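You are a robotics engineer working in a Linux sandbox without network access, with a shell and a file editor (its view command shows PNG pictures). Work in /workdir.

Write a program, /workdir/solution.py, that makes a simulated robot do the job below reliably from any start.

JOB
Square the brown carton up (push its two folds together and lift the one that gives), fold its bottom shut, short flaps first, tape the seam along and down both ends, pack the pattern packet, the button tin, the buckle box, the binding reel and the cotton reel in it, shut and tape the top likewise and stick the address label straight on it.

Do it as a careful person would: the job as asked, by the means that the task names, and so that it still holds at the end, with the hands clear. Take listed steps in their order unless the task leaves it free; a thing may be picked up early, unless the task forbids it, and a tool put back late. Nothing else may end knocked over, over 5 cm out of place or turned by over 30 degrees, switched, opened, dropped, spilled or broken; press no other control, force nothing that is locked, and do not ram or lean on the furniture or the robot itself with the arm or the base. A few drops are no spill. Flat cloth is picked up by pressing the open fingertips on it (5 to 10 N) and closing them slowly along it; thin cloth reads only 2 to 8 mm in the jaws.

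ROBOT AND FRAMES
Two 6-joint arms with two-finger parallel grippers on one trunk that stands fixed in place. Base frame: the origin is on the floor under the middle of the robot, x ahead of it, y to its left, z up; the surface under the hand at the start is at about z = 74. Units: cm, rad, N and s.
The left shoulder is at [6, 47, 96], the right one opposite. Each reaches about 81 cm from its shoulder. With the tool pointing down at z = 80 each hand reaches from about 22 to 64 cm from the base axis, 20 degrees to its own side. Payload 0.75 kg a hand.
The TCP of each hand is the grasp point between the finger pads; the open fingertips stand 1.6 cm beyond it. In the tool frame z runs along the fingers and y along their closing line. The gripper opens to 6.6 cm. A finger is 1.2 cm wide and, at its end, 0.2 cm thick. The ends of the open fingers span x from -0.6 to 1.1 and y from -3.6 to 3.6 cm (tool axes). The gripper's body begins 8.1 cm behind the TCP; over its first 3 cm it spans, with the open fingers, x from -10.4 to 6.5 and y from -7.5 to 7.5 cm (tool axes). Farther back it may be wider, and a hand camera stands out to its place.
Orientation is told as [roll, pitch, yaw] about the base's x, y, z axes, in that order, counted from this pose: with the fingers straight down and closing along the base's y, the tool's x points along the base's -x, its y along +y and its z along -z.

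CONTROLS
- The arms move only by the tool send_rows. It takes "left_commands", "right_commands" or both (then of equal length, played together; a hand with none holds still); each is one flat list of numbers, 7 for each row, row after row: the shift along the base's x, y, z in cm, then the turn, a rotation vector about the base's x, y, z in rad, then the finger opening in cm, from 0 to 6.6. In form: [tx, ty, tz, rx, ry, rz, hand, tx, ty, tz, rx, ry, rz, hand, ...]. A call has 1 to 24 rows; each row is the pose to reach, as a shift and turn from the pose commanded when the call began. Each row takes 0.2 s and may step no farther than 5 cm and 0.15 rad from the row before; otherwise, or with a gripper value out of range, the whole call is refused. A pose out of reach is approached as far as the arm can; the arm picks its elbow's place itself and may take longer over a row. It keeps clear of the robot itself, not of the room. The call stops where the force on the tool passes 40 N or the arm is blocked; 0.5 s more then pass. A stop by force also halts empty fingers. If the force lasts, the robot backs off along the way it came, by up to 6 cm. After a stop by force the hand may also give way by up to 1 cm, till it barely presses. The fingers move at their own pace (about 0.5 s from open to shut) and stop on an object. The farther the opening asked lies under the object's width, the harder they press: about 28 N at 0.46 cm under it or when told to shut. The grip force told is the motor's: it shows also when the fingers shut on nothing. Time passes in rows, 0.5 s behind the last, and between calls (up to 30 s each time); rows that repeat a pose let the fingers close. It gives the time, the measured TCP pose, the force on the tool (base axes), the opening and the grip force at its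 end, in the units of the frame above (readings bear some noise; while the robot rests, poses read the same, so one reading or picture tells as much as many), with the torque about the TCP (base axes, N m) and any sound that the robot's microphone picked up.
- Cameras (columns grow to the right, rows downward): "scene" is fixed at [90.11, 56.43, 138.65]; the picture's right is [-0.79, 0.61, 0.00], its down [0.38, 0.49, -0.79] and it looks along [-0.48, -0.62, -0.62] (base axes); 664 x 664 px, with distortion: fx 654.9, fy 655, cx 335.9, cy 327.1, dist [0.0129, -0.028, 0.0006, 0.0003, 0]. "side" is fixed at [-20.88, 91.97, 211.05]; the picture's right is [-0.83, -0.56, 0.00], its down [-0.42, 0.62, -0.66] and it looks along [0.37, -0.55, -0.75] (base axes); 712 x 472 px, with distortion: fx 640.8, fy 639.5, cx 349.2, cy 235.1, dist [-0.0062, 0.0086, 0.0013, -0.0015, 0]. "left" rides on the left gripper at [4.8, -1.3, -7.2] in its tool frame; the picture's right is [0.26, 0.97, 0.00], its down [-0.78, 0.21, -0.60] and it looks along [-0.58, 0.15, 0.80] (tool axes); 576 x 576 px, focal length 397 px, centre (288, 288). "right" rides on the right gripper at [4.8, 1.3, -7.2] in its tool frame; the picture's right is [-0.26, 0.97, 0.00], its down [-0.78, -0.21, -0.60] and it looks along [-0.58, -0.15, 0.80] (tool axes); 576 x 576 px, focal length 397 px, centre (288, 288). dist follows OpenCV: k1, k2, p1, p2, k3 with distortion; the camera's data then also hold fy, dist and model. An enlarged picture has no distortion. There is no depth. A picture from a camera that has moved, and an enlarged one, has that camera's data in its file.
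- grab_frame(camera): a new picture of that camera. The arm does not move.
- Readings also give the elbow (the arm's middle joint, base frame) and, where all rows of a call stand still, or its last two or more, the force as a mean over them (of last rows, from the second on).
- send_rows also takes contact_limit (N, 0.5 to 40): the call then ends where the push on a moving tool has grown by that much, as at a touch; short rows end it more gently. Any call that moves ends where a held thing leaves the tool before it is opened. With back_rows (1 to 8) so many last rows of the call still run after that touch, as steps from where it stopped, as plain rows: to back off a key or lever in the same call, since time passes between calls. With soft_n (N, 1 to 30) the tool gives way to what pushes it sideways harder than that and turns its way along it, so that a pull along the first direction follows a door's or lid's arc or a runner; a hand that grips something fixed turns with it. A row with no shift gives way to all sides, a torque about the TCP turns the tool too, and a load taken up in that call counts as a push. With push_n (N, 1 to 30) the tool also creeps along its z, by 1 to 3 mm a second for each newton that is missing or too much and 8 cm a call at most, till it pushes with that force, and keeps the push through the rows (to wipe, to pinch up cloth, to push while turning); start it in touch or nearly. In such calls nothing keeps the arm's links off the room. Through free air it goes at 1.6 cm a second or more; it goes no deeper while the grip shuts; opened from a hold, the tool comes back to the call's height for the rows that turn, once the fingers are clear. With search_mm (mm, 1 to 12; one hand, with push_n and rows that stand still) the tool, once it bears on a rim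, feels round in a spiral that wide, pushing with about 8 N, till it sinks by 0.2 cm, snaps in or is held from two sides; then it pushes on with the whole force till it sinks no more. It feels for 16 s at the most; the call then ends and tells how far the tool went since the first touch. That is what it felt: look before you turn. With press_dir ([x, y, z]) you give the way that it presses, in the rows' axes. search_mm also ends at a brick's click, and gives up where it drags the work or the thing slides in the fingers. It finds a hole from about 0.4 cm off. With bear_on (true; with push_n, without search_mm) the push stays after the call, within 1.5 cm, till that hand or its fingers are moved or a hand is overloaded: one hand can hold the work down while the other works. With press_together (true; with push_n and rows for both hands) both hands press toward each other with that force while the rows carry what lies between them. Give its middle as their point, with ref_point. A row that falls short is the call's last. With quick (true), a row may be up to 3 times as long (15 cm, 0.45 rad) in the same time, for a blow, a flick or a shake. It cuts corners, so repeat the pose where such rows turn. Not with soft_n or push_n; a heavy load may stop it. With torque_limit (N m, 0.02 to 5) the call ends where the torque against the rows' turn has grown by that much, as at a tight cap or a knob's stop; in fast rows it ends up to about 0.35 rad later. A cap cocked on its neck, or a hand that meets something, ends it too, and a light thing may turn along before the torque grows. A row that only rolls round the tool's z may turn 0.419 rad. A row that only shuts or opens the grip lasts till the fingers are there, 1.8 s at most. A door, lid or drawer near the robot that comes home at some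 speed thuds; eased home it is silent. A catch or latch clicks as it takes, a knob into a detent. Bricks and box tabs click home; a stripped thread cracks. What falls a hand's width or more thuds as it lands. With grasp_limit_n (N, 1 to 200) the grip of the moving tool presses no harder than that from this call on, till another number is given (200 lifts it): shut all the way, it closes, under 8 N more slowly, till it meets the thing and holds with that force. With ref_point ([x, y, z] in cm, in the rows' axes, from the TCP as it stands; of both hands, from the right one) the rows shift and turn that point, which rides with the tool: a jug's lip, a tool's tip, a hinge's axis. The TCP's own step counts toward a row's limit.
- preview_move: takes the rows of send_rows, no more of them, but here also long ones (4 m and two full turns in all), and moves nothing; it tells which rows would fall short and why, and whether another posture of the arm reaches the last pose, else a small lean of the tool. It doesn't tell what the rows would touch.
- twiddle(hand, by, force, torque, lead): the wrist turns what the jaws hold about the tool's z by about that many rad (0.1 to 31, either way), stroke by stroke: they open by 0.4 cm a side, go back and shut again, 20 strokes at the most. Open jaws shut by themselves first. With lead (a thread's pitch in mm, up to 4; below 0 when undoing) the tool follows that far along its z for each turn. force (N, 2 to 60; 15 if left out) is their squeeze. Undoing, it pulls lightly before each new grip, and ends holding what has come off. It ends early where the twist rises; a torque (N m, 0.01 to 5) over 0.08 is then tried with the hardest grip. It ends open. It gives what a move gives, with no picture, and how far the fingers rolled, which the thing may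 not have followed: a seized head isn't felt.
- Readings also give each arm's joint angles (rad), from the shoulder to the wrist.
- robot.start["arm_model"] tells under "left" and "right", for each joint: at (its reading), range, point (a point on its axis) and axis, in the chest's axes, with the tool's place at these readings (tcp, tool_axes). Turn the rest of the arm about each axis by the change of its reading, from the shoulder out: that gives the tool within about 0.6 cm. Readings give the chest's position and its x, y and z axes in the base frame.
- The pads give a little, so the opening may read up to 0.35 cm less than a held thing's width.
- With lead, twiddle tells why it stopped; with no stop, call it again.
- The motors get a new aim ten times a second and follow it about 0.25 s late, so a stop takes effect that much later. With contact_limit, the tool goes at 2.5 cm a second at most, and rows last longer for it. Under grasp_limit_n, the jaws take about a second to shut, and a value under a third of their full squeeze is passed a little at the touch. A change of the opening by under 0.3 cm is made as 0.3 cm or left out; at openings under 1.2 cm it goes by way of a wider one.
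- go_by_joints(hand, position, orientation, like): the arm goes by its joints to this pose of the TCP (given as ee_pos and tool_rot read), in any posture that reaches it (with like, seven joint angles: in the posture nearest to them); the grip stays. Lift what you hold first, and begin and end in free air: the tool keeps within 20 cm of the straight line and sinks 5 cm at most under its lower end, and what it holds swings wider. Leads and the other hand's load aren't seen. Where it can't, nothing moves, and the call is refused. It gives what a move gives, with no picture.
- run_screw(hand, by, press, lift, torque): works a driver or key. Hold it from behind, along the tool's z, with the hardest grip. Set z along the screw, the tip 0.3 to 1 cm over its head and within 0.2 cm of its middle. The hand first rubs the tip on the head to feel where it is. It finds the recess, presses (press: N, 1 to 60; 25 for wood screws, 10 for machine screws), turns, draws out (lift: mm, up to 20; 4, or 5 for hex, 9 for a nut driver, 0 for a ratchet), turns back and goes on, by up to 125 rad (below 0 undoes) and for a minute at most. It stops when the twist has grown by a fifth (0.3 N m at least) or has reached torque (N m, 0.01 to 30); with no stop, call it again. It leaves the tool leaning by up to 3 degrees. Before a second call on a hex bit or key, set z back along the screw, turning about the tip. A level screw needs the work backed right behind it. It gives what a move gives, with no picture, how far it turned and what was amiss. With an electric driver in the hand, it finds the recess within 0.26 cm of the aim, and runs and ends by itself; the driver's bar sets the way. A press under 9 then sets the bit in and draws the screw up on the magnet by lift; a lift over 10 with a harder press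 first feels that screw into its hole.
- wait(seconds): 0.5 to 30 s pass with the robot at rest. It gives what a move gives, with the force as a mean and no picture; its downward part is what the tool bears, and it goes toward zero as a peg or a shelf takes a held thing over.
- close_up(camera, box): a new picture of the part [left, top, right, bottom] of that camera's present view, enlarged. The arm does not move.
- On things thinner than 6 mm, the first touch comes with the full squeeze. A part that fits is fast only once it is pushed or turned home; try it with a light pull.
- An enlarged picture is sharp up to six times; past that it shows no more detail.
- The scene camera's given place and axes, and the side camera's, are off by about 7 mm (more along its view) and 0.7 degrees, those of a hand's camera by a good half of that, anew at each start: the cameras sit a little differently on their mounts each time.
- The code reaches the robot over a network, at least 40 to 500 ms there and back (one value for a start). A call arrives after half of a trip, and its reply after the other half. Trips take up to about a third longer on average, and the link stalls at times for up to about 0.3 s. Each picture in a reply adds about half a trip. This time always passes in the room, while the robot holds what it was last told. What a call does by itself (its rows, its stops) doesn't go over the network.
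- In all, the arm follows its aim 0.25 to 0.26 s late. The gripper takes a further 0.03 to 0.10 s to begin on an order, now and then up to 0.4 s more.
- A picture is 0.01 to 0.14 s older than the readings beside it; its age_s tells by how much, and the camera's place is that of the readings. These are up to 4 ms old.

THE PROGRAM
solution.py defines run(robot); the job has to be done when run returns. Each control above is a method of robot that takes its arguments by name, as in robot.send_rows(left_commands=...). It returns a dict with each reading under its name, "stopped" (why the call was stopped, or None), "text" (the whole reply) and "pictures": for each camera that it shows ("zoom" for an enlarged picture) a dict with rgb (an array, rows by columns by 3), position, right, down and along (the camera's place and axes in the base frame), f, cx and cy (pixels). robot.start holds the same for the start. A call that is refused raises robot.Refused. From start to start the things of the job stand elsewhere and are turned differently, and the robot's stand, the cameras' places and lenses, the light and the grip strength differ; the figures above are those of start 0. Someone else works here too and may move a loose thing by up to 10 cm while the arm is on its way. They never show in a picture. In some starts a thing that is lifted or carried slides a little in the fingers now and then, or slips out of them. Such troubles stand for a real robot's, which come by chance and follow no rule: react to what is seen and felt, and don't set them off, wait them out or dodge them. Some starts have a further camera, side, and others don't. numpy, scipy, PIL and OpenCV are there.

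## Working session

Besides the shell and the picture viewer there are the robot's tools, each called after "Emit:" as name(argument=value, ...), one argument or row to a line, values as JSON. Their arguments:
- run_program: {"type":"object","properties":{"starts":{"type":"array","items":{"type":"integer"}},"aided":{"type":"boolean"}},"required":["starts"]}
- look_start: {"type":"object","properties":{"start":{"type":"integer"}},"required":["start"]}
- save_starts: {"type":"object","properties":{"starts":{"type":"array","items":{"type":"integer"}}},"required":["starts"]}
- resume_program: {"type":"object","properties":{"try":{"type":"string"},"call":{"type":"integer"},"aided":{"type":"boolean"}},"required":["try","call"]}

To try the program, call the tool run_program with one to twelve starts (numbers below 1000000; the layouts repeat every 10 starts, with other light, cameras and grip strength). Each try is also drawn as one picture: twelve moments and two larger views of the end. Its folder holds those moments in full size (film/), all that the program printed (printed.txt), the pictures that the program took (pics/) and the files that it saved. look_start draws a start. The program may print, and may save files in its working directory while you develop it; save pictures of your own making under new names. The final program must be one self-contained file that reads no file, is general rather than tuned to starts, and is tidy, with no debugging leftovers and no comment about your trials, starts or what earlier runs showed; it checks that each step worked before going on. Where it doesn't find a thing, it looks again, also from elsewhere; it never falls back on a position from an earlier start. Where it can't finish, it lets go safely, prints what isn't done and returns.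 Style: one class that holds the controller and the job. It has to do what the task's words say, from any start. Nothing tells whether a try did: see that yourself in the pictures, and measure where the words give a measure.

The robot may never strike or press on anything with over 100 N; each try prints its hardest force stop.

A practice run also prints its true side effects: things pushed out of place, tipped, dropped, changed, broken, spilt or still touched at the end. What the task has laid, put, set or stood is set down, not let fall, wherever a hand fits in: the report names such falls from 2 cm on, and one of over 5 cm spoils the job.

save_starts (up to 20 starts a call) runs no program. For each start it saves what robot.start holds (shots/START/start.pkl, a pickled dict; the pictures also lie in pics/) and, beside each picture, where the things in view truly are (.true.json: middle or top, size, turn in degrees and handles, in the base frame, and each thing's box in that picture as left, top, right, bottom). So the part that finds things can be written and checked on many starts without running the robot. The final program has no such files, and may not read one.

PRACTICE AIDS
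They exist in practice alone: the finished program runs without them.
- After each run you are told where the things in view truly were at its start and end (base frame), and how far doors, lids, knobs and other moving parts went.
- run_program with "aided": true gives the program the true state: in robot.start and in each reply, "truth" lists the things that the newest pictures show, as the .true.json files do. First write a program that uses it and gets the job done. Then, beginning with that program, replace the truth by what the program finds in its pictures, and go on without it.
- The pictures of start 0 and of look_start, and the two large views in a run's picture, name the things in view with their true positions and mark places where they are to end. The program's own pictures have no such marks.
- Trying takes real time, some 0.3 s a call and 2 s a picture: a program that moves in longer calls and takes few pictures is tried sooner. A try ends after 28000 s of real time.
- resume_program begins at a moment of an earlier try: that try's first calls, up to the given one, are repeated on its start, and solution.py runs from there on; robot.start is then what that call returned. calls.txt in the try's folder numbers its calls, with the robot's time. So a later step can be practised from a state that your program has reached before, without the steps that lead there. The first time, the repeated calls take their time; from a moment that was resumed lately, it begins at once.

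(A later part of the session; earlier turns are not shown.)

```bash
cd /workdir && cat src/50_tape.py src/60_flip.py src/70_pack.py
```

```text
    # ---------------------------------------------------------------- taping

    @staticmethod
    def gun_grasp(tilt):
        return tool_axes(vec(sind(tilt), 0, -cosd(tilt)), vec(0, -1, 0))

    def holding(self, point, G, at=np.zeros(3), force=np.zeros(3), bear=1.0):
        """The right hand's pose that brings a spot of the gun to a point, with the gun's axes G, and its push there."""
        tilt, forth, up = self.grasp
        handle = HANDLE + vec(forth, 0, up)
        return (point + G @ (handle - at), G @ self.gun_grasp(tilt), None,
                wrench(force, G @ (at - handle)) + wrench(UP * 4 * bear, G @ (vec(3, 0, 0) - handle)))

    def held_gun(self, pose, grasp):
        """The gun's middle and axes with the right hand at a pose."""
        G = pose[1] @ self.gun_grasp(grasp[0]).T
        return pose[0] - G @ (HANDLE + vec(grasp[1], 0, grasp[2])), G

    def roller(self, pose):
        centre, G = self.held_gun(pose, self.grasp)
        return centre + G @ ROLLER

    def over_gun(self, x, y, yaw, rise, bear=1.0):
        """The pose for the gun at its resting place or above it, as little askew as the forearm's range allows."""
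        def pose(askew, rise):
            G = turn(UP, yaw + askew) @ turn(vec(0, -1, 0), np.interp(rise, [2, 12], [0, 18]) + 45 - self.grasp[0])
            return self.holding(vec(x, y, TABLE + 3.8 + rise) + turn(UP, yaw) @ HANDLE, G, HANDLE, bear=bear)

        def cost(askew):
            rolls = vec(*(postures("right", *pose(askew, rise)[:2])[0][3] for rise in (0, 12)), now if abs(now) > 2.5 else np.nan)
            return abs(askew - 0.1) + 99 * (np.abs(rolls[:2] - self.offset["right"][3]).max() > 2.93 or np.nanmax(rolls) - np.nanmin(rolls) > 3)

        now = self.planned["right"][3]
        return pose(min(range(-15, 16), key=cost), rise)

    def swing_gun(self, goal):
        """Carry the gun between its resting place and the carton, by way of a high pose well off the carton."""
        roll = (self.planned["right"][3] + postures("right", *goal[:2])[0][3]) / 2
        for pose in (forward("right", vec(0.1 - 0.2 * roll, -0.25, 1.85, roll, 0.9, 0)), goal[:2]):
            self.swing(False, right=pose)

    def sight_gun(self):
        """Look how the gun sits in the right hand."""
        def shape(*grasp):
            return gun_solids(*self.held_gun(self.pose("right"), grasp))

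        views = [self.view(camera, self.pose("right")[0], 20) for camera in ("right", *self.fixed)]
        grasp, against, length = match(views, gun_masks, shape, [self.grasp], [5, 0.7, 0.5], (1.5, 5))
        if against > 0.3 or length < 10:
            raise Trouble("the tape gun is not in the hand as it should be")
        self.grasp = grasp
        self.load["right"] = [(GUN_OUTLINE - HANDLE - vec(grasp[1], 0, grasp[2])) @ self.gun_grasp(grasp[0])]

    def take_gun(self):
        def approach(*place):
            self.swing(right=(*self.over_gun(*place, 10)[:2], OPEN))

        for _ in range(3):
            self.grasp = vec(45, 0, 0)
            self.gun = self.close_in(TAPE_GUN, "right", self.gun, approach, self.fixed)[:3]
            self.move(2, right=self.over_gun(*self.gun, 2.5, 0))
            self.settle("right")
            self.move(1.5, right=self.over_gun(*self.gun, 0, 0))
            self.grip("right", 0, grasp_limit_n=200)
            self.note(f"gun gap {self.reply['right_finger_gap']} q {self.joints('right')}")
            if 1.7 < self.reply["right_finger_gap"] < 2.8:
                break
            self.grip("right", OPEN)
            self.move(2, right=self.over_gun(*self.gun, 10, 0))
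        else:
            raise Trouble("the tape gun's handle is not caught")
        self.follow(1.5, right=[self.over_gun(*self.gun, rise) for rise in (2, 12)])
        self.grasp[0] += 5
        self.sight_gun()

    def return_gun(self):
        self.swing_gun(self.over_gun(*self.gun, 12))
        self.sight_gun()
        self.follow(2, right=[self.over_gun(*self.gun, rise) for rise in (12, 2)])
        self.settle("right")
        self.follow(0.7, right=[self.over_gun(*self.gun, 0), self.over_gun(*self.gun, -0.3, 0)])
        self.note("gun down", vec(*self.gun[:2], 78), 18)
        self.grip("right", OPEN)
        del self.load["right"]
        self.follow(2, right=[self.over_gun(*self.gun, rise, 0) for rise in (2, 12)])

    def roll_tape(self, bare):
        """Roll the tape up the right end, along the seam and down the left end, while the left hand holds the flaps down."""
        top, way = self.rim + UP * 0.25, self.along
        across, half, miss = np.cross(way, UP), LONG / 2 + CARD, np.zeros(3)

        def on(a, z, facing, lean, force=0.0, clear=0.0):
            """The roller at the carton's outline, `a` along and `z` above the top's middle; the handle leans ahead by `lean`."""
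            normal = UP * cosd(facing) + way * sind(facing)
            nose = -UP * cosd(lean) - way * sind(lean)
            G = np.column_stack([nose, np.cross(nose, across), -across])
            return self.holding(top + way * a + UP * z + normal * (ROLLER_RADIUS + clear) + miss, G, ROLLER, -normal * force)

        def roll(*stops):
            """Pass the stops, and make up for what the gun gives in the grip as it swings about the handle."""
            self.follow(1.0, right=[on(*stop) for stop in stops])
            _, _, facing, _, force, *_ = stops[-1]
            normal, roller = UP * cosd(facing) + way * sind(facing), self.roller(self.pose("right"))
            off = roller - self.roller(self.aim["right"])
            lag = off @ normal * (force > 0)
            miss[:] += (normal - UP * 0.8 * (facing > 0)) * np.clip(1.2 * lag, -1.4, 1.4) - across * ((roller - top) @ across) / 2
            self.rolled(top, way, miss, off)
            if np.linalg.norm(off) > 4 or np.abs(miss).max() > 4 or self.reply["right_finger_gap"] < 1.2:
                raise Trouble("the tape gun does not follow the carton")
            return lag

        def align():
            """From the left hand, see how far the roller is beside the seam, and make up for that."""
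            view, roller = self.view("left"), self.roller(self.pose("right"))
            ahead = np.linspace(3, 8, 12) + max((roller - top) @ way, -half)
            seam, depth = stripe(view, -np.log(view.light), top + np.outer(ahead, way), across, 0.3)
            strip, height = stripe(view, view.red + view.yellow / 2, roller + np.outer(np.linspace(0, 2, 6), UP), across, 4.8)
            self.kept("left", [view], f"seam {seam:.2f} {depth:.2f} strip {strip:.2f} {height:.2f}")
            if height > 0.2 and depth > 0.4:
                top[:] += across * (seam - strip)

        def lay(facing, force, *spots):
            """Press the roller on at one spot and roll it to the others; again and harder, until tape is heard to pay out."""
            for harder in (0, 2, 4):
                stops, heard = [(a, z, facing, lean, force + harder) for a, z, lean in spots], ""
                for _ in range(4):
                    if roll(stops[0]) > -0.45:
                        break
                for stop in stops[1:]:
                    roll(stop)
                    heard += self.reply.get("heard") or ""
                if "rip" in heard or not bare or harder == 4:
                    return "rip" in heard or not bare
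                roll((*stops[-1][:4], 0, 2), (*stops[0][:4], 0, 2))

        self.swing_gun(on(-half, 2, -90, -10, 0, 3))
        self.sight_gun()
        self.move(right=on(-half, 2, -90, -10, 0, 2))
        self.settle("right")
        self.bear("left", 20)
        align()
        roll((-half, 1, -90, -10, 0, 2), (-half, -5.2, -90, -10, 0, 2), (-half, -5.2, -90, -10, 0, 1))
        lay(-90, 5, (-half, -5.2, -10), (-half, -3.5, -10), (-half, -1, -10))
        roll((-half, 1, -90, -10, 2), (-half, 2.5, -90, -8, 0))
        miss -= way * (miss @ way) * 0.7
        align()
        roll((1.2 - half, 0, 0, 0, 0, 1.3), (1.2 - half, 0, 0, 0, 0, 0.5))
        if not lay(0, 9, (1.2 - half, 0, 0), (-7, 0, 8), (-3, 0, 10)):
            raise Trouble("the tape does not take on the seam")
        align()
        level = miss[2]
        self.move(left=self.shifted("left", UP * 4 + way * 3))
        self.settle("left")
        spot, R = self.rim + across * 6 + way * 4, self.leaning(-across, 32)
        self.follow(left=[(*at_tip(spot + UP * 4 + way * 3, R), OPEN), at_tip(spot + UP * 1.05, R)])
        self.bear("left", 20)
        lay(0, 9, (-2.5, 0, 12), (3, 0, 30), (half - 2.5, 0, 50))
        for beyond in (2.2, 3.4, 4.6):
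            if roll((half + beyond, 0, 0, 55, 8)) < -1.45:
                break
        miss += UP * (level - miss[2]) + way * (beyond - 2.2 - miss @ way / 2)
        roll((half, -2.2, 90, 55, 0, 1))
        lay(90, 5, (half, -2.2, 55), (half, -3.7, 55), (half, -5.5, 55))
        roll((half, -5.5, 90, 50, 0, 3), (half, -4, 90, 40, 0, 7))
        miss[:] = 0
        roll((half, 5, 90, 30, 0, 7), (half - 6, 11, 90, 25, 0, 2))

    def bare_spots(self):
        """At how many spots of the right end, of the seam and of the left end no tape is seen."""
        def contrast(view, spot, normal):
            pixels = project(view, spot + np.outer([-5, -1, 1, 5], np.cross(self.along, UP))).astype(int)
            if unit(view.origin - spot) @ normal < 0.2 or (pixels < 0).any() or (pixels >= view.light.shape[::-1]).any():
                return 0.0
            tints = np.array([image[pixels[:, 1], pixels[:, 0]] for image in (view.red, view.yellow, np.log(view.light))])
            return np.nan_to_num(np.abs(tints[:, 1:3, None] - tints[:, None, ::3]).sum(axis=0).min())

        top, views, ends = self.rim + UP * 0.25, [self.view(camera, self.rim) for camera in self.fixed], {}
        for hand in HANDS:
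            out = -self.along * MIRROR[hand]
            edge = top + out * (LONG / 2 + CARD)
            ends[hand] = [(edge - UP * z, out) for z in (1.5, 2.5, 3.5)]
            look = max(self.outlooks(hand, edge, 20, 34), key=lambda q: unit(carried(self.lens[hand], *forward(hand, q)).origin - edge) @ out)
            self.swing(**{hand: forward(hand, look)})
            views.append(self.view(hand))
            self.park(hand)
        seam = [(top + self.along * a, UP) for a in np.arange(-10, 10.1, 1.25)]
        seen = [vec(*(max(contrast(view, *spot) for view in views) for spot in spots)) for spots in (ends["right"], seam, ends["left"])]
        self.kept("tape", views, f"{[(10 * s).round().astype(int) for s in seen]}")
        return [int((s < 0.2).sum()) for s in seen]

    def tape(self):
        self.sight([90] * 4, ["right"])
        self.take_gun()
        self.roll_tape(True)
        self.move(left=self.shifted("left", UP * 8))
        self.settle("left")
        self.park("left")
        self.return_gun()
        self.park("right")
        self.sight([90] * 4, HANDS)
        self.bare_spots()

    # ---------------------------------------------------------------- turning the carton over

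    def turn_over(self, place=(38, -2), yaw=90):
        """Clamp two opposite corner edges in the open jaws and roll the carton half a turn about that diagonal."""
        centre, along, side = self.rim, self.along, np.cross(self.along, UP)
        corner = along * (LONG / 2 + CARD) + side * (WIDE / 2 + CARD)
        start, end = vec(*centre[:2], TABLE + 10.3), vec(*place[:2], TABLE + 7.6)
        high = vec(40, -4, TABLE + 20)
        swivel = (117 - azimuth(corner), yaw + azimuth(along) - 2 * azimuth(corner))

        def hug(middle, twist, roll, force=0.0, clear=0.0):
            B, hands = turn(UP, twist) @ turn(corner, roll), []
            for sign, tilt, aside in ((1, 25, -12), (-1, 40, 8)):
                out = turn(UP, aside) @ unit(along + side) * sign
                R = B @ tool_axes(-out * cosd(tilt * cosd(roll)) - UP * sind(tilt * cosd(roll)), np.cross(out, UP) * -sign)
                spot = corner * sign - turn(UP, 2 * aside) @ unit(along + side) * sign * OPEN / 2 + out * clear
                hands.append((*at_tip(middle + B @ spot, R), OPEN, B @ unit(corner) * -sign * force))
            return hands

        left, right = hug(start + UP * 12, 0, 0, 0, 8)
        self.swing(right=right[:3])
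        self.rewind("left", *left[:2], 1)
        self.both([hug(start, 0, 0, 0, 6)])
        self.settle(*HANDS)
        self.note("before", centre)
        self.both([hug(start, 0, 0, 0, 0), hug(start, 0, 0, 6), hug(start, 0, 0, 12)], 1.0)
        self.note("hug", centre)
        self.both([hug(start + (high - start) * f + UP * 2 * (f < 0.3), swivel[0] * f, 0, 12) for f in (0, 0.5, 1)], 2.0)
        self.note("up", high)
        for rolls in np.arange(7.5, 181, 7.5).reshape(4, -1):
            self.both([hug(high, swivel[0], roll, 12) for roll in rolls])
            self.note("roll", high)
        self.both([hug(high + (end + UP * 2 - high) * f, np.interp(f, [0, 1], swivel), 180, 12) for f in (0.3, 0.6, 1)], 2.5)
        self.note("low", end)
        self.both([hug(end - UP * 0.5, swivel[1], 180, 12), hug(end - UP * 0.5, swivel[1], 180, 0), hug(end, swivel[1], 180, 0, 5)], 0.8)
        self.both([hug(end + UP * 12, swivel[1], 180, 0, 5)])
        self.note("down", end)
        self.place(vec(*place, TABLE + HIGH + 0.2), yaw, 90, [0] * 4)
        self.park(*HANDS)
        self.sight(hands=HANDS, slack=3)

    # ---------------------------------------------------------------- packing

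    def spread(self):
        """Bend both long flaps outward, so that a hand gets in between them."""
        def push(angle, clear=0.0, force=0.0, rise=0.0):
            hands = []
            for hand in HANDS:
                out, own = np.cross(along, UP) * MIRROR[hand], -along * MIRROR[hand]
                R = tool_axes(-UP * cosd(28) - own * sind(28), np.cross(own, UP))
                hands.append(self.on_flap(rim + out * WIDE / 2 + own / 2 + UP * rise, -out, angle, R, 5.3, clear, force=force))
            return hands

        rim, along = self.rim, self.along
        left, right = push(0, 1.8, 0, 5)
        self.swing(left=(left[0] + UP * 2 + along * 4, left[1], 0), right=(right[0] + UP * 2 - along * 4, right[1], 0))
        self.both([(left, right), push(0, 1.8)])
        self.both([push(a, 0, np.interp(a, [0, 15, 90], [0, 5, 10])) for a in (0, 10, 20, 30, 38, 45)], 1.2)
        self.both([push(35), push(20), push(5, 1), push(5, 1, 0, 6)], 2)
        self.move(**{h: self.shifted(h, UP * 4 - along * MIRROR[h] * 10) for h in HANDS})
        self.place(rim, azimuth(along), self.shear, [-SPLAY, 0] * 2)
        self.note("spread", rim)

    def put_in(self, name):
        """Take one of the goods from above and set it down at its place in the carton; False if it gets lost on the way."""
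        def putting():
            """The thing's place in the carton, the fingertips' place from there, and the tool's axes."""
            R = tool_axes(-UP * cosd(good.lean) - self.along * sind(good.lean), np.cross(self.along, UP))
            return (vec(*self.rim[:2], TABLE + 2 * CARD + good.level) + self.along * good.place,
                    self.along * good.grip + UP * max(1.5, good.size[2] - 0.8) + R[:, 2] * 0.7, R)

        def taking(x, y, yaw, support=BOARD):
            """Of the ways to grip the thing, the one that is easy to reach and keeps the hand clear; far off, the hand leans out."""
            def pose(T):
                tips, R = vec(x, y, support) + T @ hold, T @ R_put
                lean = np.clip(2.8 * (stretch("left", *at_tip(tips, R)) - 56), 0, 15)
                return at_tip(tips, turn(np.cross(tips - SHOULDER["left"], UP), lean) @ R)

            def effort(pose):
                q = postures("left", *pose)[0]
                return (np.abs(q - easy).sum() + 3 * max(stretch("left", *pose) - 55, 0) + 20 * max(0.45 - q[4], 0.2 - room(q), 0)
                        + 5 * (self.headroom("left", *pose, 4, 0) > 0))

            yaws = np.arange(0, 360, 15) if good.mark else (yaw, yaw + 180)
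            return min((pose(turn(UP, a - azimuth(self.along))) for a in yaws), key=effort)

        def approach(x, y, yaw):
            R = taking(x, y, yaw)[1]
            self.swing(left=(vec(x, y, sought.height) - R @ vec(-2, 0, 11), R, OPEN))

        def held():
            return self.reply["left_finger_gap"] > 1.2

        good = GOODS[name]
        sought = Sought(name, colour_masks(good.colour), good_shape(good), BOARD + good.size[2], [0] if good.mark else range(0, 180, 10))
        spot, hold, R_put = putting()
        easy = postures("left", *at_tip(spot + hold, R_put))[0]
        place = self.close_in(sought, "left", self.find(sought, "left", vec(48, 38, TABLE)), approach)
        p, R = taking(*place[:3], BOARD if place[3] > BOARD - 0.5 else TABLE)
        self.follow(2.5, left=[(p + UP * 6, R), (p + UP * 2.6, R)])
        self.settle("left", within=0.15)
        self.move(1.0, left=(p, R))
        self.grip("left", 0, grasp_limit_n=15)
        self.note(f"{name} gap {self.reply['left_finger_gap']}", p, 14, ["left"])
        if not -0.7 < self.reply["left_finger_gap"] - good.size[1] < 0.3:
            self.grip("left", OPEN)
            self.move(2, left=(p + UP * 8, R))
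            return False
        self.move(2, left=(p + UP * 8, R))
        rise = UP * (HIGH + FLAP + 2 - good.level)
        p, R = at_tip(spot + hold, R_put)
        self.load["left"] = [(block(spot + UP * good.size[2] / 2, turn(UP, azimuth(self.along)), good.size) - p) @ R]
        if held() and self.swing(left=(p + rise, R)):
            self.sight(hands=["right"])
            spot, hold, R = putting()
            p, R = at_tip(spot + hold, R)
            if self.follow(1.5, left=[(p + rise, R), (p + UP * 6, R), (p + UP * 3, R)]):
                self.settle("left")
                self.move(0.7, left=(p - UP * 0.1, R))
        self.note(f"put gap {self.reply['left_finger_gap']}", spot + UP * 10, 18, ["left"])
        down = held() and np.linalg.norm(self.pose("left")[0] - p) < 1.5
        if held() and not down:
            raise Trouble(f"the {name} does not go down into the carton")
        self.grip("left", min(good.size[1] + 1.4, OPEN))
        del self.load["left"]
        self.move(2, left=self.shifted("left", UP * max((p + rise - self.aim["left"][0])[2], 0)))
        return down

    def pack(self):
        self.spread()
        for name in GOODS:
            for _ in range(4):
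                self.park(*HANDS)
                if self.put_in(name):
                    break
            else:
                raise Trouble(f"the {name} does not stay in the hand")
        self.grip("left", 0, grasp_limit_n=200)
        self.park(*HANDS)

    def shut_top(self):
        self.sight([-SPLAY, 0] * 2, HANDS)
        self.fold_shorts()
        self.park("left")
        self.flaps = vec(-SPLAY, 66, -SPLAY, 66)
        self.anchor("right")
        self.draw_round(vec(39, -5, 0), 146)
        self.sight([-SPLAY, 66] * 2, ["left"])
        self.fold_long(SPLAY)
```

```bash
cd /workdir && cat src/80_label.py src/85_job.py src/90_dev.py exp.py dry.py mk.sh lg.sh ed.py
```

```text
    # ---------------------------------------------------------------- labelling

    @staticmethod
    def by_label(centre, way, rise=0.0, back=0.0, gap=None):
        """The right hand's pose, a little askew, with the near end of a label between its fingers; `way` runs along the label."""
        R = tool_axes(way * cosd(25) - UP * sind(25), UP) @ turn(vec(0, 1, 0), 15)
        return (*at_tip(centre - way * (3.9 + back) + UP * (0.4 + rise), R), gap)

    def take_label(self):
        def approach(x, y, yaw):
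            pose = self.by_label(vec(x, y, FEEDER), heading(yaw), 8, 4, 4.5)
            if self.planned["right"][4] > 0:
                self.park("right")
                self.rewind("right", *pose[:2], 1)
            self.move(right=pose)

        place = self.find(ADDRESS_LABEL, "right", vec(*self.gun[:2], FEEDER), 25)
        x, y, yaw, height = self.close_in(ADDRESS_LABEL, "right", place, approach, self.fixed)
        centre, way = vec(x, y, height), heading(yaw)
        self.move(2, right=self.by_label(centre, way, 0, 4))
        self.settle("right")
        self.move(1, right=self.by_label(centre, way))
        self.grip("right", 0)
        self.note("shut", centre, 9, ["right"])
        self.follow(0.8, right=[self.by_label(centre, way, rise) for rise in (1.1, 3.6)])
        self.move(2, right=self.by_label(centre, way, 12))
        self.note("lifted", centre + UP * 8, 12, ["right"])

    def label(self):
        """Lay the label on the top beside the seam, let go of it and press it on."""
        self.take_label()
        self.kept("lifted", [self.view(camera, self.pose("right")[0]) for camera in ("right", *self.fixed)])
        self.sight([90] * 4, ["left"])
        way, side = -self.along, np.cross(UP, self.along)
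        centre = self.rim + UP * 0.25 + side * 3.2
        self.follow(3, right=[self.by_label(centre + side * 6 + way * 8, way, 12), self.by_label(centre, way, 9)])
        self.settle("right")
        self.note("over", centre, 12, ["right"])
        self.follow(1.0, right=[self.by_label(centre, way, rise) for rise in (3.6, 1.6, 0.7)])
        self.note("laid", centre, 12, ["right"])
        self.follow(1.0, right=[self.by_label(centre, way, rise, back, 1.5) for rise, back in ((1.3, 0), (1.6, 1.5), (1.9, 4.5))])
        self.move(2, right=self.by_label(centre, way, 10, 6.5))
        self.move(right=self.shifted("right", vec(5, -22, 4)))
        self.park("right")
        self.note("let", centre, 12, ["right"])
        R = self.leaning(-heading(100), 30)
        self.swing(left=(*at_tip(centre + UP * 4, R), 0))
        for a, b in ((4, 2.2), (4, -2.2), (0, 0), (-4, -2.2), (-4, 2.2)):
            spot = centre + way * a + side * b
            self.follow(1.0, left=[at_tip(spot + UP * 1.5, R), (*at_tip(spot + UP * 0.2, R), 0, -UP * 5), at_tip(spot + UP * 1.5, R)])
        self.park("left")
        self.kept("pressed", [self.view(camera, centre, 14) for camera in self.fixed])

    # ---------------------------------------------------------------- the job

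    def steps(self):
        return [("find the carton", self.calibrate), ("square the carton up", self.square), ("fold the bottom shut", self.fold_bottom),
                ("tape the bottom", self.tape), ("turn the carton over", self.turn_over), ("pack the goods", self.pack),
                ("shut the top", self.shut_top), ("tape the top", self.tape), ("stick the label on", self.label)]


# ======== development aids
import pickle, glob, copy, os, time, traceback
DRY=False; SHOTS=True
np.set_printoptions(precision=1,suppress=True,linewidth=250)
_log=open('log.txt','w'); DEV=SimpleNamespace(s=None,n=0,truth={},fits=0,t0=time.time(),pics={},last={})
def log(*a):
    _log.write(' '.join(f'{x:.2f}' if isinstance(x,float) else str(x) for x in a)+'\n'); _log.flush()
class Spy:
    def __init__(s,robot): s.robot=robot; s.start=robot.start; s.Refused=robot.Refused; DEV.truth={t['name']:t for t in robot.start.get('truth',[])}
    def __getattr__(s,name):
        def call(**k):
            DEV.n+=1; r=getattr(s.robot,name)(**k)
            if name not in('grab_frame','close_up'): DEV.truth={}
            DEV.truth.update({t['name']:t for t in r.get('truth',[])})
            for t in r.get('truth',[]):
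                if 'centre' in t and DEV.s and (t['name']=='brown carton' or not t['name'].startswith('brown')):
                    c=vec(*t['centre']); was,n=DEV.last.get(t['name'],(c,0)); DEV.last[t['name']]=(c,DEV.n)
                    near=min(np.linalg.norm(vec(*r.get(h+'_ee_pos',DEV.s.reply[h+'_ee_pos']))-c) for h in HANDS)
                    if np.linalg.norm(c-was)>1 and DEV.n-n<=1 and near>(19 if 'carton' in t['name'] else 11 if 'gun' in t['name'] else 5.5) or np.linalg.norm(c-was)>0.7 and any(w in t['name'] for w in('board','feeder','card','leaf')): log(f"  MOVED #{DEV.n}",t['name'],was,c,f'near{near:.0f}')
            odd=[k[:60]+':'+str(v)[:50] for k,v in r.items() if ('reach' in k or 'heard' in k or 'clear' in k or 'short' in k) and v and 'chest' not in k and 'rip' not in str(v)]
            if r.get('stopped') or odd: log(f'  !! #{DEV.n}',where(),(r['stopped'] or '')[:90],*odd)
            return r
        return call
def where():
    import sys; f=sys._getframe(2)
    while f.f_code.co_name in('call','send','drive','follow','move','swing','settle','grip','both','land','bear','rewind','park'): f=f.f_back
    return f'{f.f_code.co_name}:{f.f_lineno}'
def _short(n): return n.replace('brown carton','').replace(' flap','').replace('bottom','B').replace('top','T').replace(' ','')
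def angles():
    T={_short(n):t for n,t in DEV.truth.items() if n.startswith('brown')}; out=''
    for n in ('rightwall','leftwall','backwall'):
        if n in T: out+=f"th={T[n]['now'] if n!='backwall' else 180-T[n]['now']:.0f}"; break
    for e in 'BT':
        L=[f"{n[0]}{T[n+e]['now']:.0f}" for n in ('front','back','left','right') if n+e in T and abs(T[n+e]['now'])>=1.5]
        if L: out+=' '+e+'['+' '.join(L)+']'
    b=box_truth()
    if b: out+=f' C{b[0]} y{azimuth(b[1])%180:.0f}'+(f' TILT{np.degrees(np.arccos(abs(b[2][2]))):.0f}' if 0.05<abs(b[2][2])<0.9986 else '')
    return out
def shot(s,P,half=24,cam='scene'):
    lens=s.lens[cam]; r=min(half*lens.f/np.linalg.norm(P-lens.origin),min(lens.size)/2-1); m=np.clip(project(lens,P),r,vec(*lens.size)-r)
    s.robot.close_up(camera=cam,box=[int(b) for b in (*(m-r),*(m+r))])
def note(s,tag,P=None,half=24,hands=HANDS):
    if DRY: return
    if P is None: return log(f'#{DEV.n}',tag)
    if SHOTS: shot(s,vec(P[0],P[1],max(P[2],82)),half)
    o=f"#{DEV.n} {tag}"
    for h in hands: o+=f" {h[0]}e{s.pose(h)[0]-s.aim[h][0]}F{np.round(s.reply[h+'_wrist_force']).astype(int)}"
    log(o,angles())
Packer.note=note
def rolled(s,top,way,miss,off):
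    if DRY: miss[:]=0; off[:]=0; return
    if SHOTS>1: shot(s,top,22)
    r=s.roller(s.pose('right'))-top; log(f"#{DEV.n} roller",vec(r@way,r@np.cross(way,UP),r[2]),'miss',vec(miss@way,miss@np.cross(way,UP),miss[2]),'F',np.round(s.reply['right_wrist_force']).astype(int),str(s.reply.get('heard',''))[:60])
Packer.rolled=rolled
def box_truth():
    """centre, a (toward the carton's left wall), t (toward its top), theta"""
    for n in ('left','right','back'):
        w=DEV.truth.get('brown carton %s wall'%n)
        if not w: continue
        c=vec(*w['centre']); k=unit(vec(*w['axis'])); d=unit(vec(*w['pivot'])-c); th=w['now']
        if n=='left': t=-k; d=turn(t,-1.3)@d; a=turn(t,th-180)@d; return c-a*11.18,a,t,th
        if n=='right': t=-k; d=turn(t,-1.3)@-d; a=turn(t,th-180)@d; return c+a*11.18,a,t,th
        t=-k; th=180-th; a=turn(t,-0.9)@-d; return c-turn(t,180-th)@a*7.68,a,t,th
_seen=Packer.seen
def seen(s,camera,picture):
    v=_seen(s,camera,picture); v.camera=camera; v.rgb=picture['rgb']; v.call=DEV.n
    if 'dist' in picture:
        K=[np.array([[v.f,0,v.centre[0]],[0,fy,v.centre[1]],[0,0,1]]) for fy in (picture['fy'],v.f)]; v.rgb=cv2.undistort(v.rgb,K[0],vec(*picture['dist']),None,K[1])
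    return v
Packer.seen=seen
def overlay(views,solids,masks=None):
    ims=[]
    for v in views:
        im=v.rgb.copy()
        for so in solids: cv2.polylines(im,[cv2.convexHull((np.clip(project(v,so),-1e4,1e4)*8-4).round().astype(np.int32))],True,(255,0,255),1,cv2.LINE_AA,3)
        ims.append(cv2.resize(im,None,fx=480/len(im),fy=480/len(im),interpolation=cv2.INTER_AREA))
    cv2.imwrite(f'fit_{DEV.n:04d}.jpg',np.hstack(ims)[...,::-1])
def keep(tag,views,**more):
    with open('views.pkl','ab') as f: pickle.dump(dict(n=DEV.n,tag=tag,truth=DEV.truth,views=[{k:(cv2.imencode('.jpg',x,[1,96])[1] if k=='rgb' else x) for k,x in vars(v).items() if k not in('light','red','yellow','samples')}|{'hidden':np.packbits(np.isnan(v.light))} for v in views],white=dict(DEV.s.white),**more),f)
def kept(s,tag,views,text=''):
    if not DRY: keep(tag,views,rim=s.rim,along=s.along,pose={h:s.pose(h) for h in HANDS}); log(f'#{DEV.n}',tag,text)
Packer.kept=kept
_match=match
def match(views,masks,shape,guesses,spread,margin):
    x,against,length=_match(views,masks,shape,guesses,spread,margin); err=''
    overlay(views,shape(*x)); keep(shape.__name__,views,x=x,guesses=guesses,spread=spread,margin=margin,rim=DEV.s.rim)
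    b=box_truth()
    if masks is card_masks and b:
        c,a,t,th=b; c0=np.mean(shape(*x)[::3],axis=(0,1)); th=180-th if t[2]<-0.7 else th
        err=f'err{vec(*(c0-c),(x[2]-azimuth(a)+90)%180-90,(x[3] if len(x)>3 else 2)-th)} '+angles()
    if masks is not card_masks:
        c=np.mean(shape(*x)[0],axis=0); t=min((t for t in DEV.truth.values() if 'centre' in t and not t['name'].startswith('brown') and ('gun' in t['name'])==(masks is gun_masks)),key=lambda t:np.linalg.norm(c-t['centre']),default=None)
        if t and masks is gun_masks:
            c,G=(vec(*x[:2],x[3]),turn(UP,x[2])) if len(x)==4 else DEV.s.held_gun(DEV.s.pose('right'),x); err=f"gun err{(c-t['centre'])@G} tilt {np.degrees(np.arccos(G[2,2])):.0f}/{t['tilt']} yaw {t['yaw']}"
        elif t: err=f"{t['name']} err{c-t['centre']} yaw {t['yaw']}"
    log(f'#{DEV.n} fit',x,f'v{len(views)} {against:.2f} L{length:.0f}',err); return x,against,length
def save(s,name):
    pickle.dump({k:v for k,v in s.__dict__.items() if k not in('robot','reply')},open(f'state_{DEV.n:04d}.pkl','wb')); log(f'== #{DEV.n} {name} t{s.reply["time"]:.0f} real{time.time()-DEV.t0:.0f}')
def fresh(robot):
    DEV.s=Packer(Spy(robot)); return DEV.s
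def resumed(robot,run,call):
    s=DEV.s=Packer.__new__(Packer); s.__dict__.update(pickle.load(open(f'/workdir/runs/{run}/state_{call:04d}.pkl','rb'))); s.robot=Spy(robot); s.reply=robot.start; DEV.n=call
    if DRY: robot.take(s); s.reply=robot.r
    return s
def play(s,first=0,last=None):
    for name,step in s.steps()[first:last]:
        if not DRY: save(s,name)
        try: step()
        except Exception as why: log('TROUBLE',name,repr(why)[:200],[f'{f.name}:{f.lineno}' for f in traceback.extract_tb(why.__traceback__)][1:]); return False
    if not DRY: save(s,'end')
    return True
def run(robot):
    global SHOTS; SHOTS=3
    run,call=('065_start116',219) if robot.start['time']>300 else ('065_start115',141)
    s=resumed(robot,run,call); play(s,3,4)
# python3 dry.py [starts] [v]erbose [r]ender [q]uiet about hands
import solution as m,fake,sys,numpy as np
from vis import flat_from_truth
from solution import vec,heading,azimuth,UP,turn,block,disc
m.DRY=True; P=m.Packer; O=dict(P.__dict__); R='r' in sys.argv; CARD=(150,122,90)
def install(S,f):
    c,al,T=flat_from_truth(S%10); w=c+al*7.5; L=T['address label']
    gun=vec(*(vec(*L['centre'])+m.turn(UP,L['yaw']+91)@vec(-2.7,13,0))[:2],L['yaw']+100); P.T=T
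    f.things={'carton':[(p,CARD) for p in m.lying(w[0],w[1],azimuth(al))],'gun':list(zip(m.resting_gun(*gun),[(160,108,55),(165,65,60)]))}
    f.things['board']=[(block(vec(*T['button tin']['centre'][:2],74.45),np.eye(3),(34,34,0.9)),(78,82,87))] if 0 else []
    def dr(s,fold,left,by): O['drag'](s,fold,left,by); s.rim=s.rim+left*by*0.83
    def locate(s,shape,g,*a,**k):
        f.things['carton']=[(p,CARD) for p in shape(*g[0])]; return O['locate'](s,shape,g,*a,**k) if R else vec(*g[0])
    P.drag=dr; P.locate=locate
    if not R:
        def calibrate(s): s.park(*m.HANDS); s.rim=vec(w[0],w[1],74); s.along=al; s.free=np.ones(m.GRID.shape[:2],bool)
        P.calibrate=calibrate
    try: import drymore; drymore.install(m,f,T,gun,O,R)
    except ImportError: pass
for S in [int(a) for a in sys.argv[1:] if a.isdigit()] or range(10):
    print('start',S); f=fake.Fake(S,m,'v' in sys.argv); install(S,f); f.near=1.5 if 'q' in sys.argv else 4.5
    m.run(f)
    print('  calls',f.n,'time',round(f.t),*[l for l in open('log.txt') if 'TROUBLE' in l][-1:])
#!/bin/bash
cd /workdir; cat src/[0-9]*.py exp.py > solution.py; python3 -c "import solution"
#!/bin/bash
# logs of the newest run; optional start number
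n=$(ls runs | tail -1 | cut -d_ -f1); for d in runs/${n}_start${1:-*}; do echo "# $d"; sed 's/array//g; s/  */ /g; s/\[ /[/g; s/ \]/]/g; s/\. / /g; s/\.\]/]/g; s/-0 /0 /g' $d/log.txt; done
import glob
def sub(a,b,f=None):
    fs=[g for g in ([f] if f else sorted(glob.glob('/workdir/src/*.py'))) if a in open(g).read()]
    assert len(fs)==1 and open(fs[0]).read().count(a)==1,(fs,[open(g).read().count(a) for g in fs],a)
    s=open(fs[0]).read(); open(fs[0],'w').write(s.replace(a,b))
def redo(name,text,f=None):
    """replace a whole method or function"""
    import re
    for g in ([f] if f else sorted(glob.glob('/workdir/src/[0-8]*.py'))):
        s=open(g).read(); m=re.search(r'^(    @staticmethod\n)?( *)def %s\(.*\n((\2 .*)?\n)*'%name,s,re.M) if name else None
        if m and len(m.group(2))<=4:
            old=m.group(0); tail=old[len(old.rstrip('\n')):]
            open(g,'w').write(s[:m.start()]+(text.strip('\n')+tail if text.strip() else '')+s[m.end():]); return
    raise KeyError(name)
```

```bash
cd /workdir && cat t50.py t51.py t52.py vp.py drymore.py; sed -n 1,200p fake.py
```

```text
from vp import *
import re,sys
from solution import *
def fixed_view(run,st,f):
    d=f'runs/{run}/pics/'; j=json.load(open(d+f.replace('png','json'))); P=Packer.__new__(Packer); P.__dict__.update(st)
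    pic={k:j[k] for k in j}; pic['rgb']=np.array(Image.open(d+f).convert('RGB'))
    cam=min(P.fixed,key=lambda c:np.linalg.norm(P.lens[c].origin-pic['position'])); return moved(P.seen(cam,pic),P.mount[cam])
if __name__=='__main__':
  ims=[]
  for s in (110,111,112,113,115,117,118,119):
    run=f'065_start{s}'; st=pickle.load(open(sorted(glob.glob(f'runs/{run}/state_*.pkl'))[-1],'rb'))
    R=load(run,lambda r:r['tag']=='shape' and len(r['x'])==4 and r['x'][1]>15 and 'cotton reel' in r['truth'] and np.linalg.norm(r['x'][:2]-r['truth']['cotton reel']['centre'][:2])<2.5)
    r=R[0]; g=GOODS['cotton reel']; t=r['truth']['cotton reel']['centre']
    x,a,l=m._match(r['views'],colour_masks('pale'),good_shape(g),r['guesses'],[3,3,15,0.3],(1.2,4,12)); print(s,'old',r['x'][:2]-t[:2],'new',x[:2]-t[:2],x[3].round(1),round(a,2),round(l))
    ims.append(paint(r['views'][0],colour_masks('pale'),good_shape(g)(*x))[:300,130:430])
  sheet(ims,8,200)
from t50 import *
def zooms(run,st,target,reach):
    out={}
    for f in sorted(glob.glob(f'runs/{run}/pics/*_zoom.json')):
        j=json.load(open(f)); cam=min(st['fixed'],key=lambda c:np.linalg.norm(st['lens'][c].origin-j['position'])); lens=st['lens'][cam]
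        if np.linalg.norm(lens.origin-j['position'])>1: continue
        half=min(reach*lens.f/np.linalg.norm(target-lens.origin),min(lens.size)/2-1); mid=np.clip(project(lens,target),half,vec(*lens.size)-half)
        k=j['f']/lens.f; size=Image.open(f.replace('json','png')).size; c=(vec(*size)/2-(j['cx'],j['cy']))/k+lens.centre
        if np.abs(c-mid).max()<2.5 and abs(min(size)/k/2-half)<3: out.setdefault(cam,[]).append(f.split('/')[-1].replace('json','png'))
    return out
if __name__=='__main__':
  ims=[]
  for s in (110,111,112,113,115,117,118,119):
    run=f'065_start{s}'; st=pickle.load(open(sorted(glob.glob(f'runs/{run}/state_*.pkl'))[-1],'rb'))
    T={t['name']:t for f in glob.glob(f'shots/{s%10}/pics/*.true.json') for t in json.load(open(f))['things']}
    Z=zooms(run,st,vec(48,38,74),35); V=[fixed_view(run,st,z[4]) for z in Z.values()]; g=GOODS['cotton reel']
    for h in (5,):
        so=Sought('r',colour_masks('pale'),good_shape(g),BOARD+h,[0]); o=''
        for W in [V]+[[v] for v in V]:
            p,sh=search(W,so,vec(48,38,74),35); o+=f" {p[:2]-T['cotton reel']['centre'][:2]} {sh:.2f}"
        print(s,'reel',o)
    Z=zooms(run,st,vec(*st['gun'][:2],FEEDER),25)
    if Z and s in (110,111,113,115,119):
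        V=[fixed_view(run,st,z[0]) for z in Z.values()]; o=''
        for W in [V]+[[v] for v in V]:
            p,sh=search(W,ADDRESS_LABEL._replace(masks=print_masks),vec(*st['gun'][:2],FEEDER),25); o+=f" {p[:2]-T['address label']['centre'][:2]} {p[2]} {sh:.2f}"
        print(s,'label',T['address label']['yaw']+90,o); ims+=[paint(v,print_masks) for v in V]
  sheet(ims,4,400)
from vp import *
ims=[]
for s in (110,111,113,115):
    R=load(f'065_start{s}',lambda r:r['tag'] in('lifted','pressed'))
    row=[v.rgb for v in R[0]['views'][:2]]+[R[1]['views'][0].rgb,R[1]['views'][-1].rgb]; ims+=row
    print(s,[(k,t['centre'],t['yaw'],t.get('tilt')) for r in R for k,t in r['truth'].items() if 'address' in k or k=='brown carton'])
sheet(ims,4,400)
import solution as m, numpy as np, pickle, cv2, glob, json
from types import SimpleNamespace as N
from PIL import Image
np.set_printoptions(precision=1,suppress=True,linewidth=200)
def load(run,keep=lambda r:True):
    d=f'runs/{run}'; f=open(d+'/views.pkl','rb'); out=[]
    while True:
        try: r=pickle.load(f)
        except EOFError: return out
        if not keep(r): continue
        V=[]
        for v in r['views']:
            v=N(**v); v.rgb=cv2.imdecode(v.rgb,1)
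            cam=getattr(v,'camera',None) or min((c for c in('scene','side') if c in r['white']),key=lambda c:np.linalg.norm(v.origin-json.load(open(f'{d}/pics/000_{c}.json'))['position'])) if not hasattr(v,'joints') else getattr(v,'camera',None)
            w=r['white'][cam] if hasattr(v,'camera') else m.tones(np.array(Image.open(f'{d}/pics/000_{cam}.png').convert('RGB')))[3] if cam else None
            v.light,v.red,v.yellow,_=m.tones(v.rgb,w); h=np.unpackbits(v.hidden)[:v.light.size].reshape(v.light.shape)>0
            v.light[h]=v.red[h]=v.yellow[h]=np.nan; V.append(v)
        r['views']=V; r['run']=run; out.append(r)
def paint(v,masks,solids=()):
    t,b=masks(v); im=v.rgb.astype(float); im[t]=im[t]*0.5+(0,127,0); im[b]=im[b]*0.5+(0,0,127); im=im.astype(np.uint8).copy()
    for so in solids: cv2.polylines(im,[cv2.convexHull((np.clip(m.project(v,so),-1e4,1e4)*8-4).round().astype(np.int32))],True,(255,0,255),1,cv2.LINE_AA,3)
    return im
def sheet(ims,cols,size,fn='v/m.png'):
    T=[]
    for im in ims:
        k=size/max(im.shape[:2]); t=np.zeros((size,size,3),np.uint8); s=cv2.resize(im,None,fx=k,fy=k,interpolation=cv2.INTER_AREA)[:size,:size]; t[:s.shape[0],:s.shape[1]]=s; T.append(t)
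    T+=[T[0]*0]*(-len(T)%cols); cv2.imwrite(fn,np.vstack([np.hstack(T[i:i+cols]) for i in range(0,len(T),cols)])[...,::-1])
import numpy as np
def install(m,f,T,gun,O,R):
    P=m.Packer
    def find(s,sought,*a,**k):
        n=sought.name
        if n=='flat carton': return O['find'](s,sought,*a,**k)
        return gun if 'gun' in n else m.vec(*T[n]['centre'][:2],T[n]['yaw']+90*('label' in n))
    def match(views,masks,shape,guesses,spread,margins):
        return m._match(views,masks,shape,guesses,spread,margins) if masks is m.card_masks else (m.vec(*guesses[0]),0,100)
    def grip(s,hand,gap,**k):
        r=O['grip'](s,hand,gap,**k)
        import sys; fr=sys._getframe(1)
        if gap==0: f.held[hand]=2.2 if fr.f_code.co_name=='take_gun' else fr.f_locals['good'].size[1] if 'good' in fr.f_locals else 0; s.reply[hand+'_finger_gap']=f.held[hand]
        return r
    f.held={}; P.find=find; m.match=match; P.grip=grip
    if not R: P.bare_spots=lambda s:[0,0,0]
    if not R: P.view=lambda s,*a,**k: None; P.fixed=[]
# kinematic stand-in for the robot: reports reach, joint margins and wrist singularity for each call
import numpy as np, pickle, json, glob, sys
from scipy.spatial.transform import Rotation
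from scipy.spatial import cKDTree
def _box(x,y,z): return np.array(np.meshgrid(*[np.linspace(a,b,max(2,int((b-a)/0.9))) for a,b in (x,y,z)])).reshape(3,-1).T
HP=np.vstack([_box((-1,1),(-3.6,3.6),(-3,1.6)),_box((-2,2),(-4.5,4.5),(-8,-3)),_box((-2.8,2.8),(-7.5,7.5),(-12,-8.1)),_box((2,6.5),(-2.3,2.3),(-9,-6.5)),_box((-10.4,-3),(-2.2,2.2),(-14,-10)),_box((-3.5,3.5),(-3.5,3.5),(-23,-12))])
HT=cKDTree(HP)
def apart(a,b): return HT.query((b[0]+HP[::3]@b[1].T-a[0])@a[1])[0].min() if np.linalg.norm(a[0]-b[0])<35 else 20
class Fake:
    class Refused(Exception): pass
    def __init__(s,S,mod,verbose=False,start=None):
        s.m=mod; s.v=verbose; s.start=start or pickle.load(open(f'/workdir/shots/{S}/start.pkl','rb')); s.r=dict(s.start); s.n=0; s.t=0
        T={}
        for f in glob.glob(f'/workdir/shots/{S}/pics/*.true.json'):
            for t in json.load(open(f))['things']: T[t['name']]=t
        s.start['truth']=s.r['truth']=list(T.values())
        s.q={h:np.delete(np.array(s.r[h+'_joint angles']),2) for h in mod.HANDS}; s.c={h:mod.forward(h,s.q[h]) for h in s.q}; s.trace=[]
    def send_rows(s,**k):
        m=s.m; s.n+=1; bad=''; n=0; tr={}
        for h in m.HANDS:
            if h+'_commands' not in k: continue
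            rows=np.array(k[h+'_commands']).reshape(-1,7); n=len(rows); p0,R0=s.c[h]; W=[];Q=[];J=[]; pp,RR=p0,R0; tr[h]=[]
            for r in rows:
                p,R=p0+r[:3],m.rotation(r[3:6])@R0
                assert np.linalg.norm(p-pp)<5 and np.linalg.norm(m.rotvec(R@RR.T))<0.15; pp,RR=p,R
                q=m.nearest_posture(h,p,R,s.q[h]); J.append(np.abs(q-s.q[h]).max()); s.q[h]=q; W.append(m.stretch(h,p,R)); Q.append(q); tr[h].append((p,R,r[6]))
            s.c[h]=(p,R); Q=np.array(Q); rm=min(m.room(q) for q in Q); sg=np.abs(Q[:,4]).min()
            if s.v or max(W)>59.7 or rm<0.05 or sg<0.3 or max(J)>0.45: bad+=f' {h[0]}: w{max(W):.1f} room{rm:.2f} q4 {sg:.2f} jump{max(J):.2f} q={np.round(q,2).tolist()}'
            s.r[h+'_ee_pos']=list(p); s.r[h+'_tool_rot']=list(Rotation.from_matrix(R@np.diag([-1.,1,-1])).as_euler('xyz')); s.r[h+'_joint angles']=list(np.insert(q,2,0)); s.r[h+'_finger_gap']=r[6] or s.held.get(h,0)
        d=min(apart(*[tr[h][i] if h in tr else s.c[h] for h in m.HANDS]) for i in range(n))
        if d<s.near: bad+=f' HANDS {d:.1f} apart'
        s.trace.append(tr); s.t+=n*0.2+0.8; s.r['time']=s.t; s.r['stopped']=None; s.r['text']=''
        if bad:
            f=sys._getframe()
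            while f.f_code.co_name in('send_rows','send','drive','follow','move','swing','settle','grip','both','call','park'): f=f.f_back
            print(f'  call {s.n} {f.f_code.co_name}:{f.f_lineno}',bad)
        return dict(s.r)
    def go_by_joints(s,hand,position,orientation,like):
        m=s.m; R=Rotation.from_euler('xyz',orientation).as_matrix()@np.diag([-1.,1,-1]); p=np.array(position); q=s.q[hand]=m.nearest_posture(hand,p,R,np.delete(like,2)); s.c[hand]=(p,R)
        s.r[hand+'_joint angles']=list(np.insert(q,2,0)); s.r[hand+'_ee_pos']=list(p); s.r[hand+'_tool_rot']=list(orientation); s.n+=1; s.t+=3; return dict(s.r)
    def grab_frame_(s): pass
    def close_up(s,**k): return dict(s.r)
    def grab_frame(s,**k): return dict(s.r,pictures=s.start['pictures'])
    def wait(s,**k): return dict(s.r)
def take(s,p): s.c=dict(p.sent); s.q=dict(p.planned); s.r.update({h+'_joint angles':list(np.insert(p.planned[h]-p.offset[h],2,0)) for h in s.q})
Fake.take=take
# crude renderer: s.things = {name: [(solid, colour)]}
import cv2
def render(s,cam,box=None):
    m=s.m; pic={k:v for k,v in s.start['pictures'][cam].items() if k not in('dist','fy','model')}; H,W=pic['rgb'].shape[:2]; L=m.DEV.s.lens[cam]
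    v=m.SimpleNamespace(origin=L.origin,axes=L.axes,f=L.f,centre=L.centre); extra=[]
    if cam in m.HANDS:
        p,R=m.forward(cam,s.q[cam]); v.origin,v.axes=p+R@v.origin,R@v.axes; extra=[(p+f@R.T,(30,30,30)) for f in m.fingers(s.r[cam+'_finger_gap'],7)]
    if box is not None:
        k=min(W/(box[2]-box[0]),H/(box[3]-box[1])); v.f=v.f*k; v.centre=(v.centre-(np.array(box[:2])+box[2:])/2)*k+(W/2,H/2)
    im=np.full((H,W,3),200,np.uint8); cast=np.exp([m.DEV.s.white[cam][0],0,-m.DEV.s.white[cam][1]])
    for solid,col in sorted(sum(s.things.values(),[]),key=lambda x:x[0][:,2].max())+extra:
        if ((solid-v.origin)@v.axes[:,2]).min()>1: cv2.fillConvexPoly(im,cv2.convexHull((np.clip(m.project(v,solid),-1e4,1e4)*8-4).round().astype(np.int32)),col,8,3)
    pic.update(rgb=np.clip(im*cast,0,255).astype(np.uint8),f=v.f,cx=v.centre[0],cy=v.centre[1],position=v.origin,right=v.axes[:,0],down=v.axes[:,1],along=v.axes[:,2]); return pic
Fake.grab_frame=lambda s,camera: dict(pictures={camera:render(s,camera)},text='')
Fake.close_up=lambda s,camera,box: dict(pictures={'zoom':render(s,camera,box)},text='')
```

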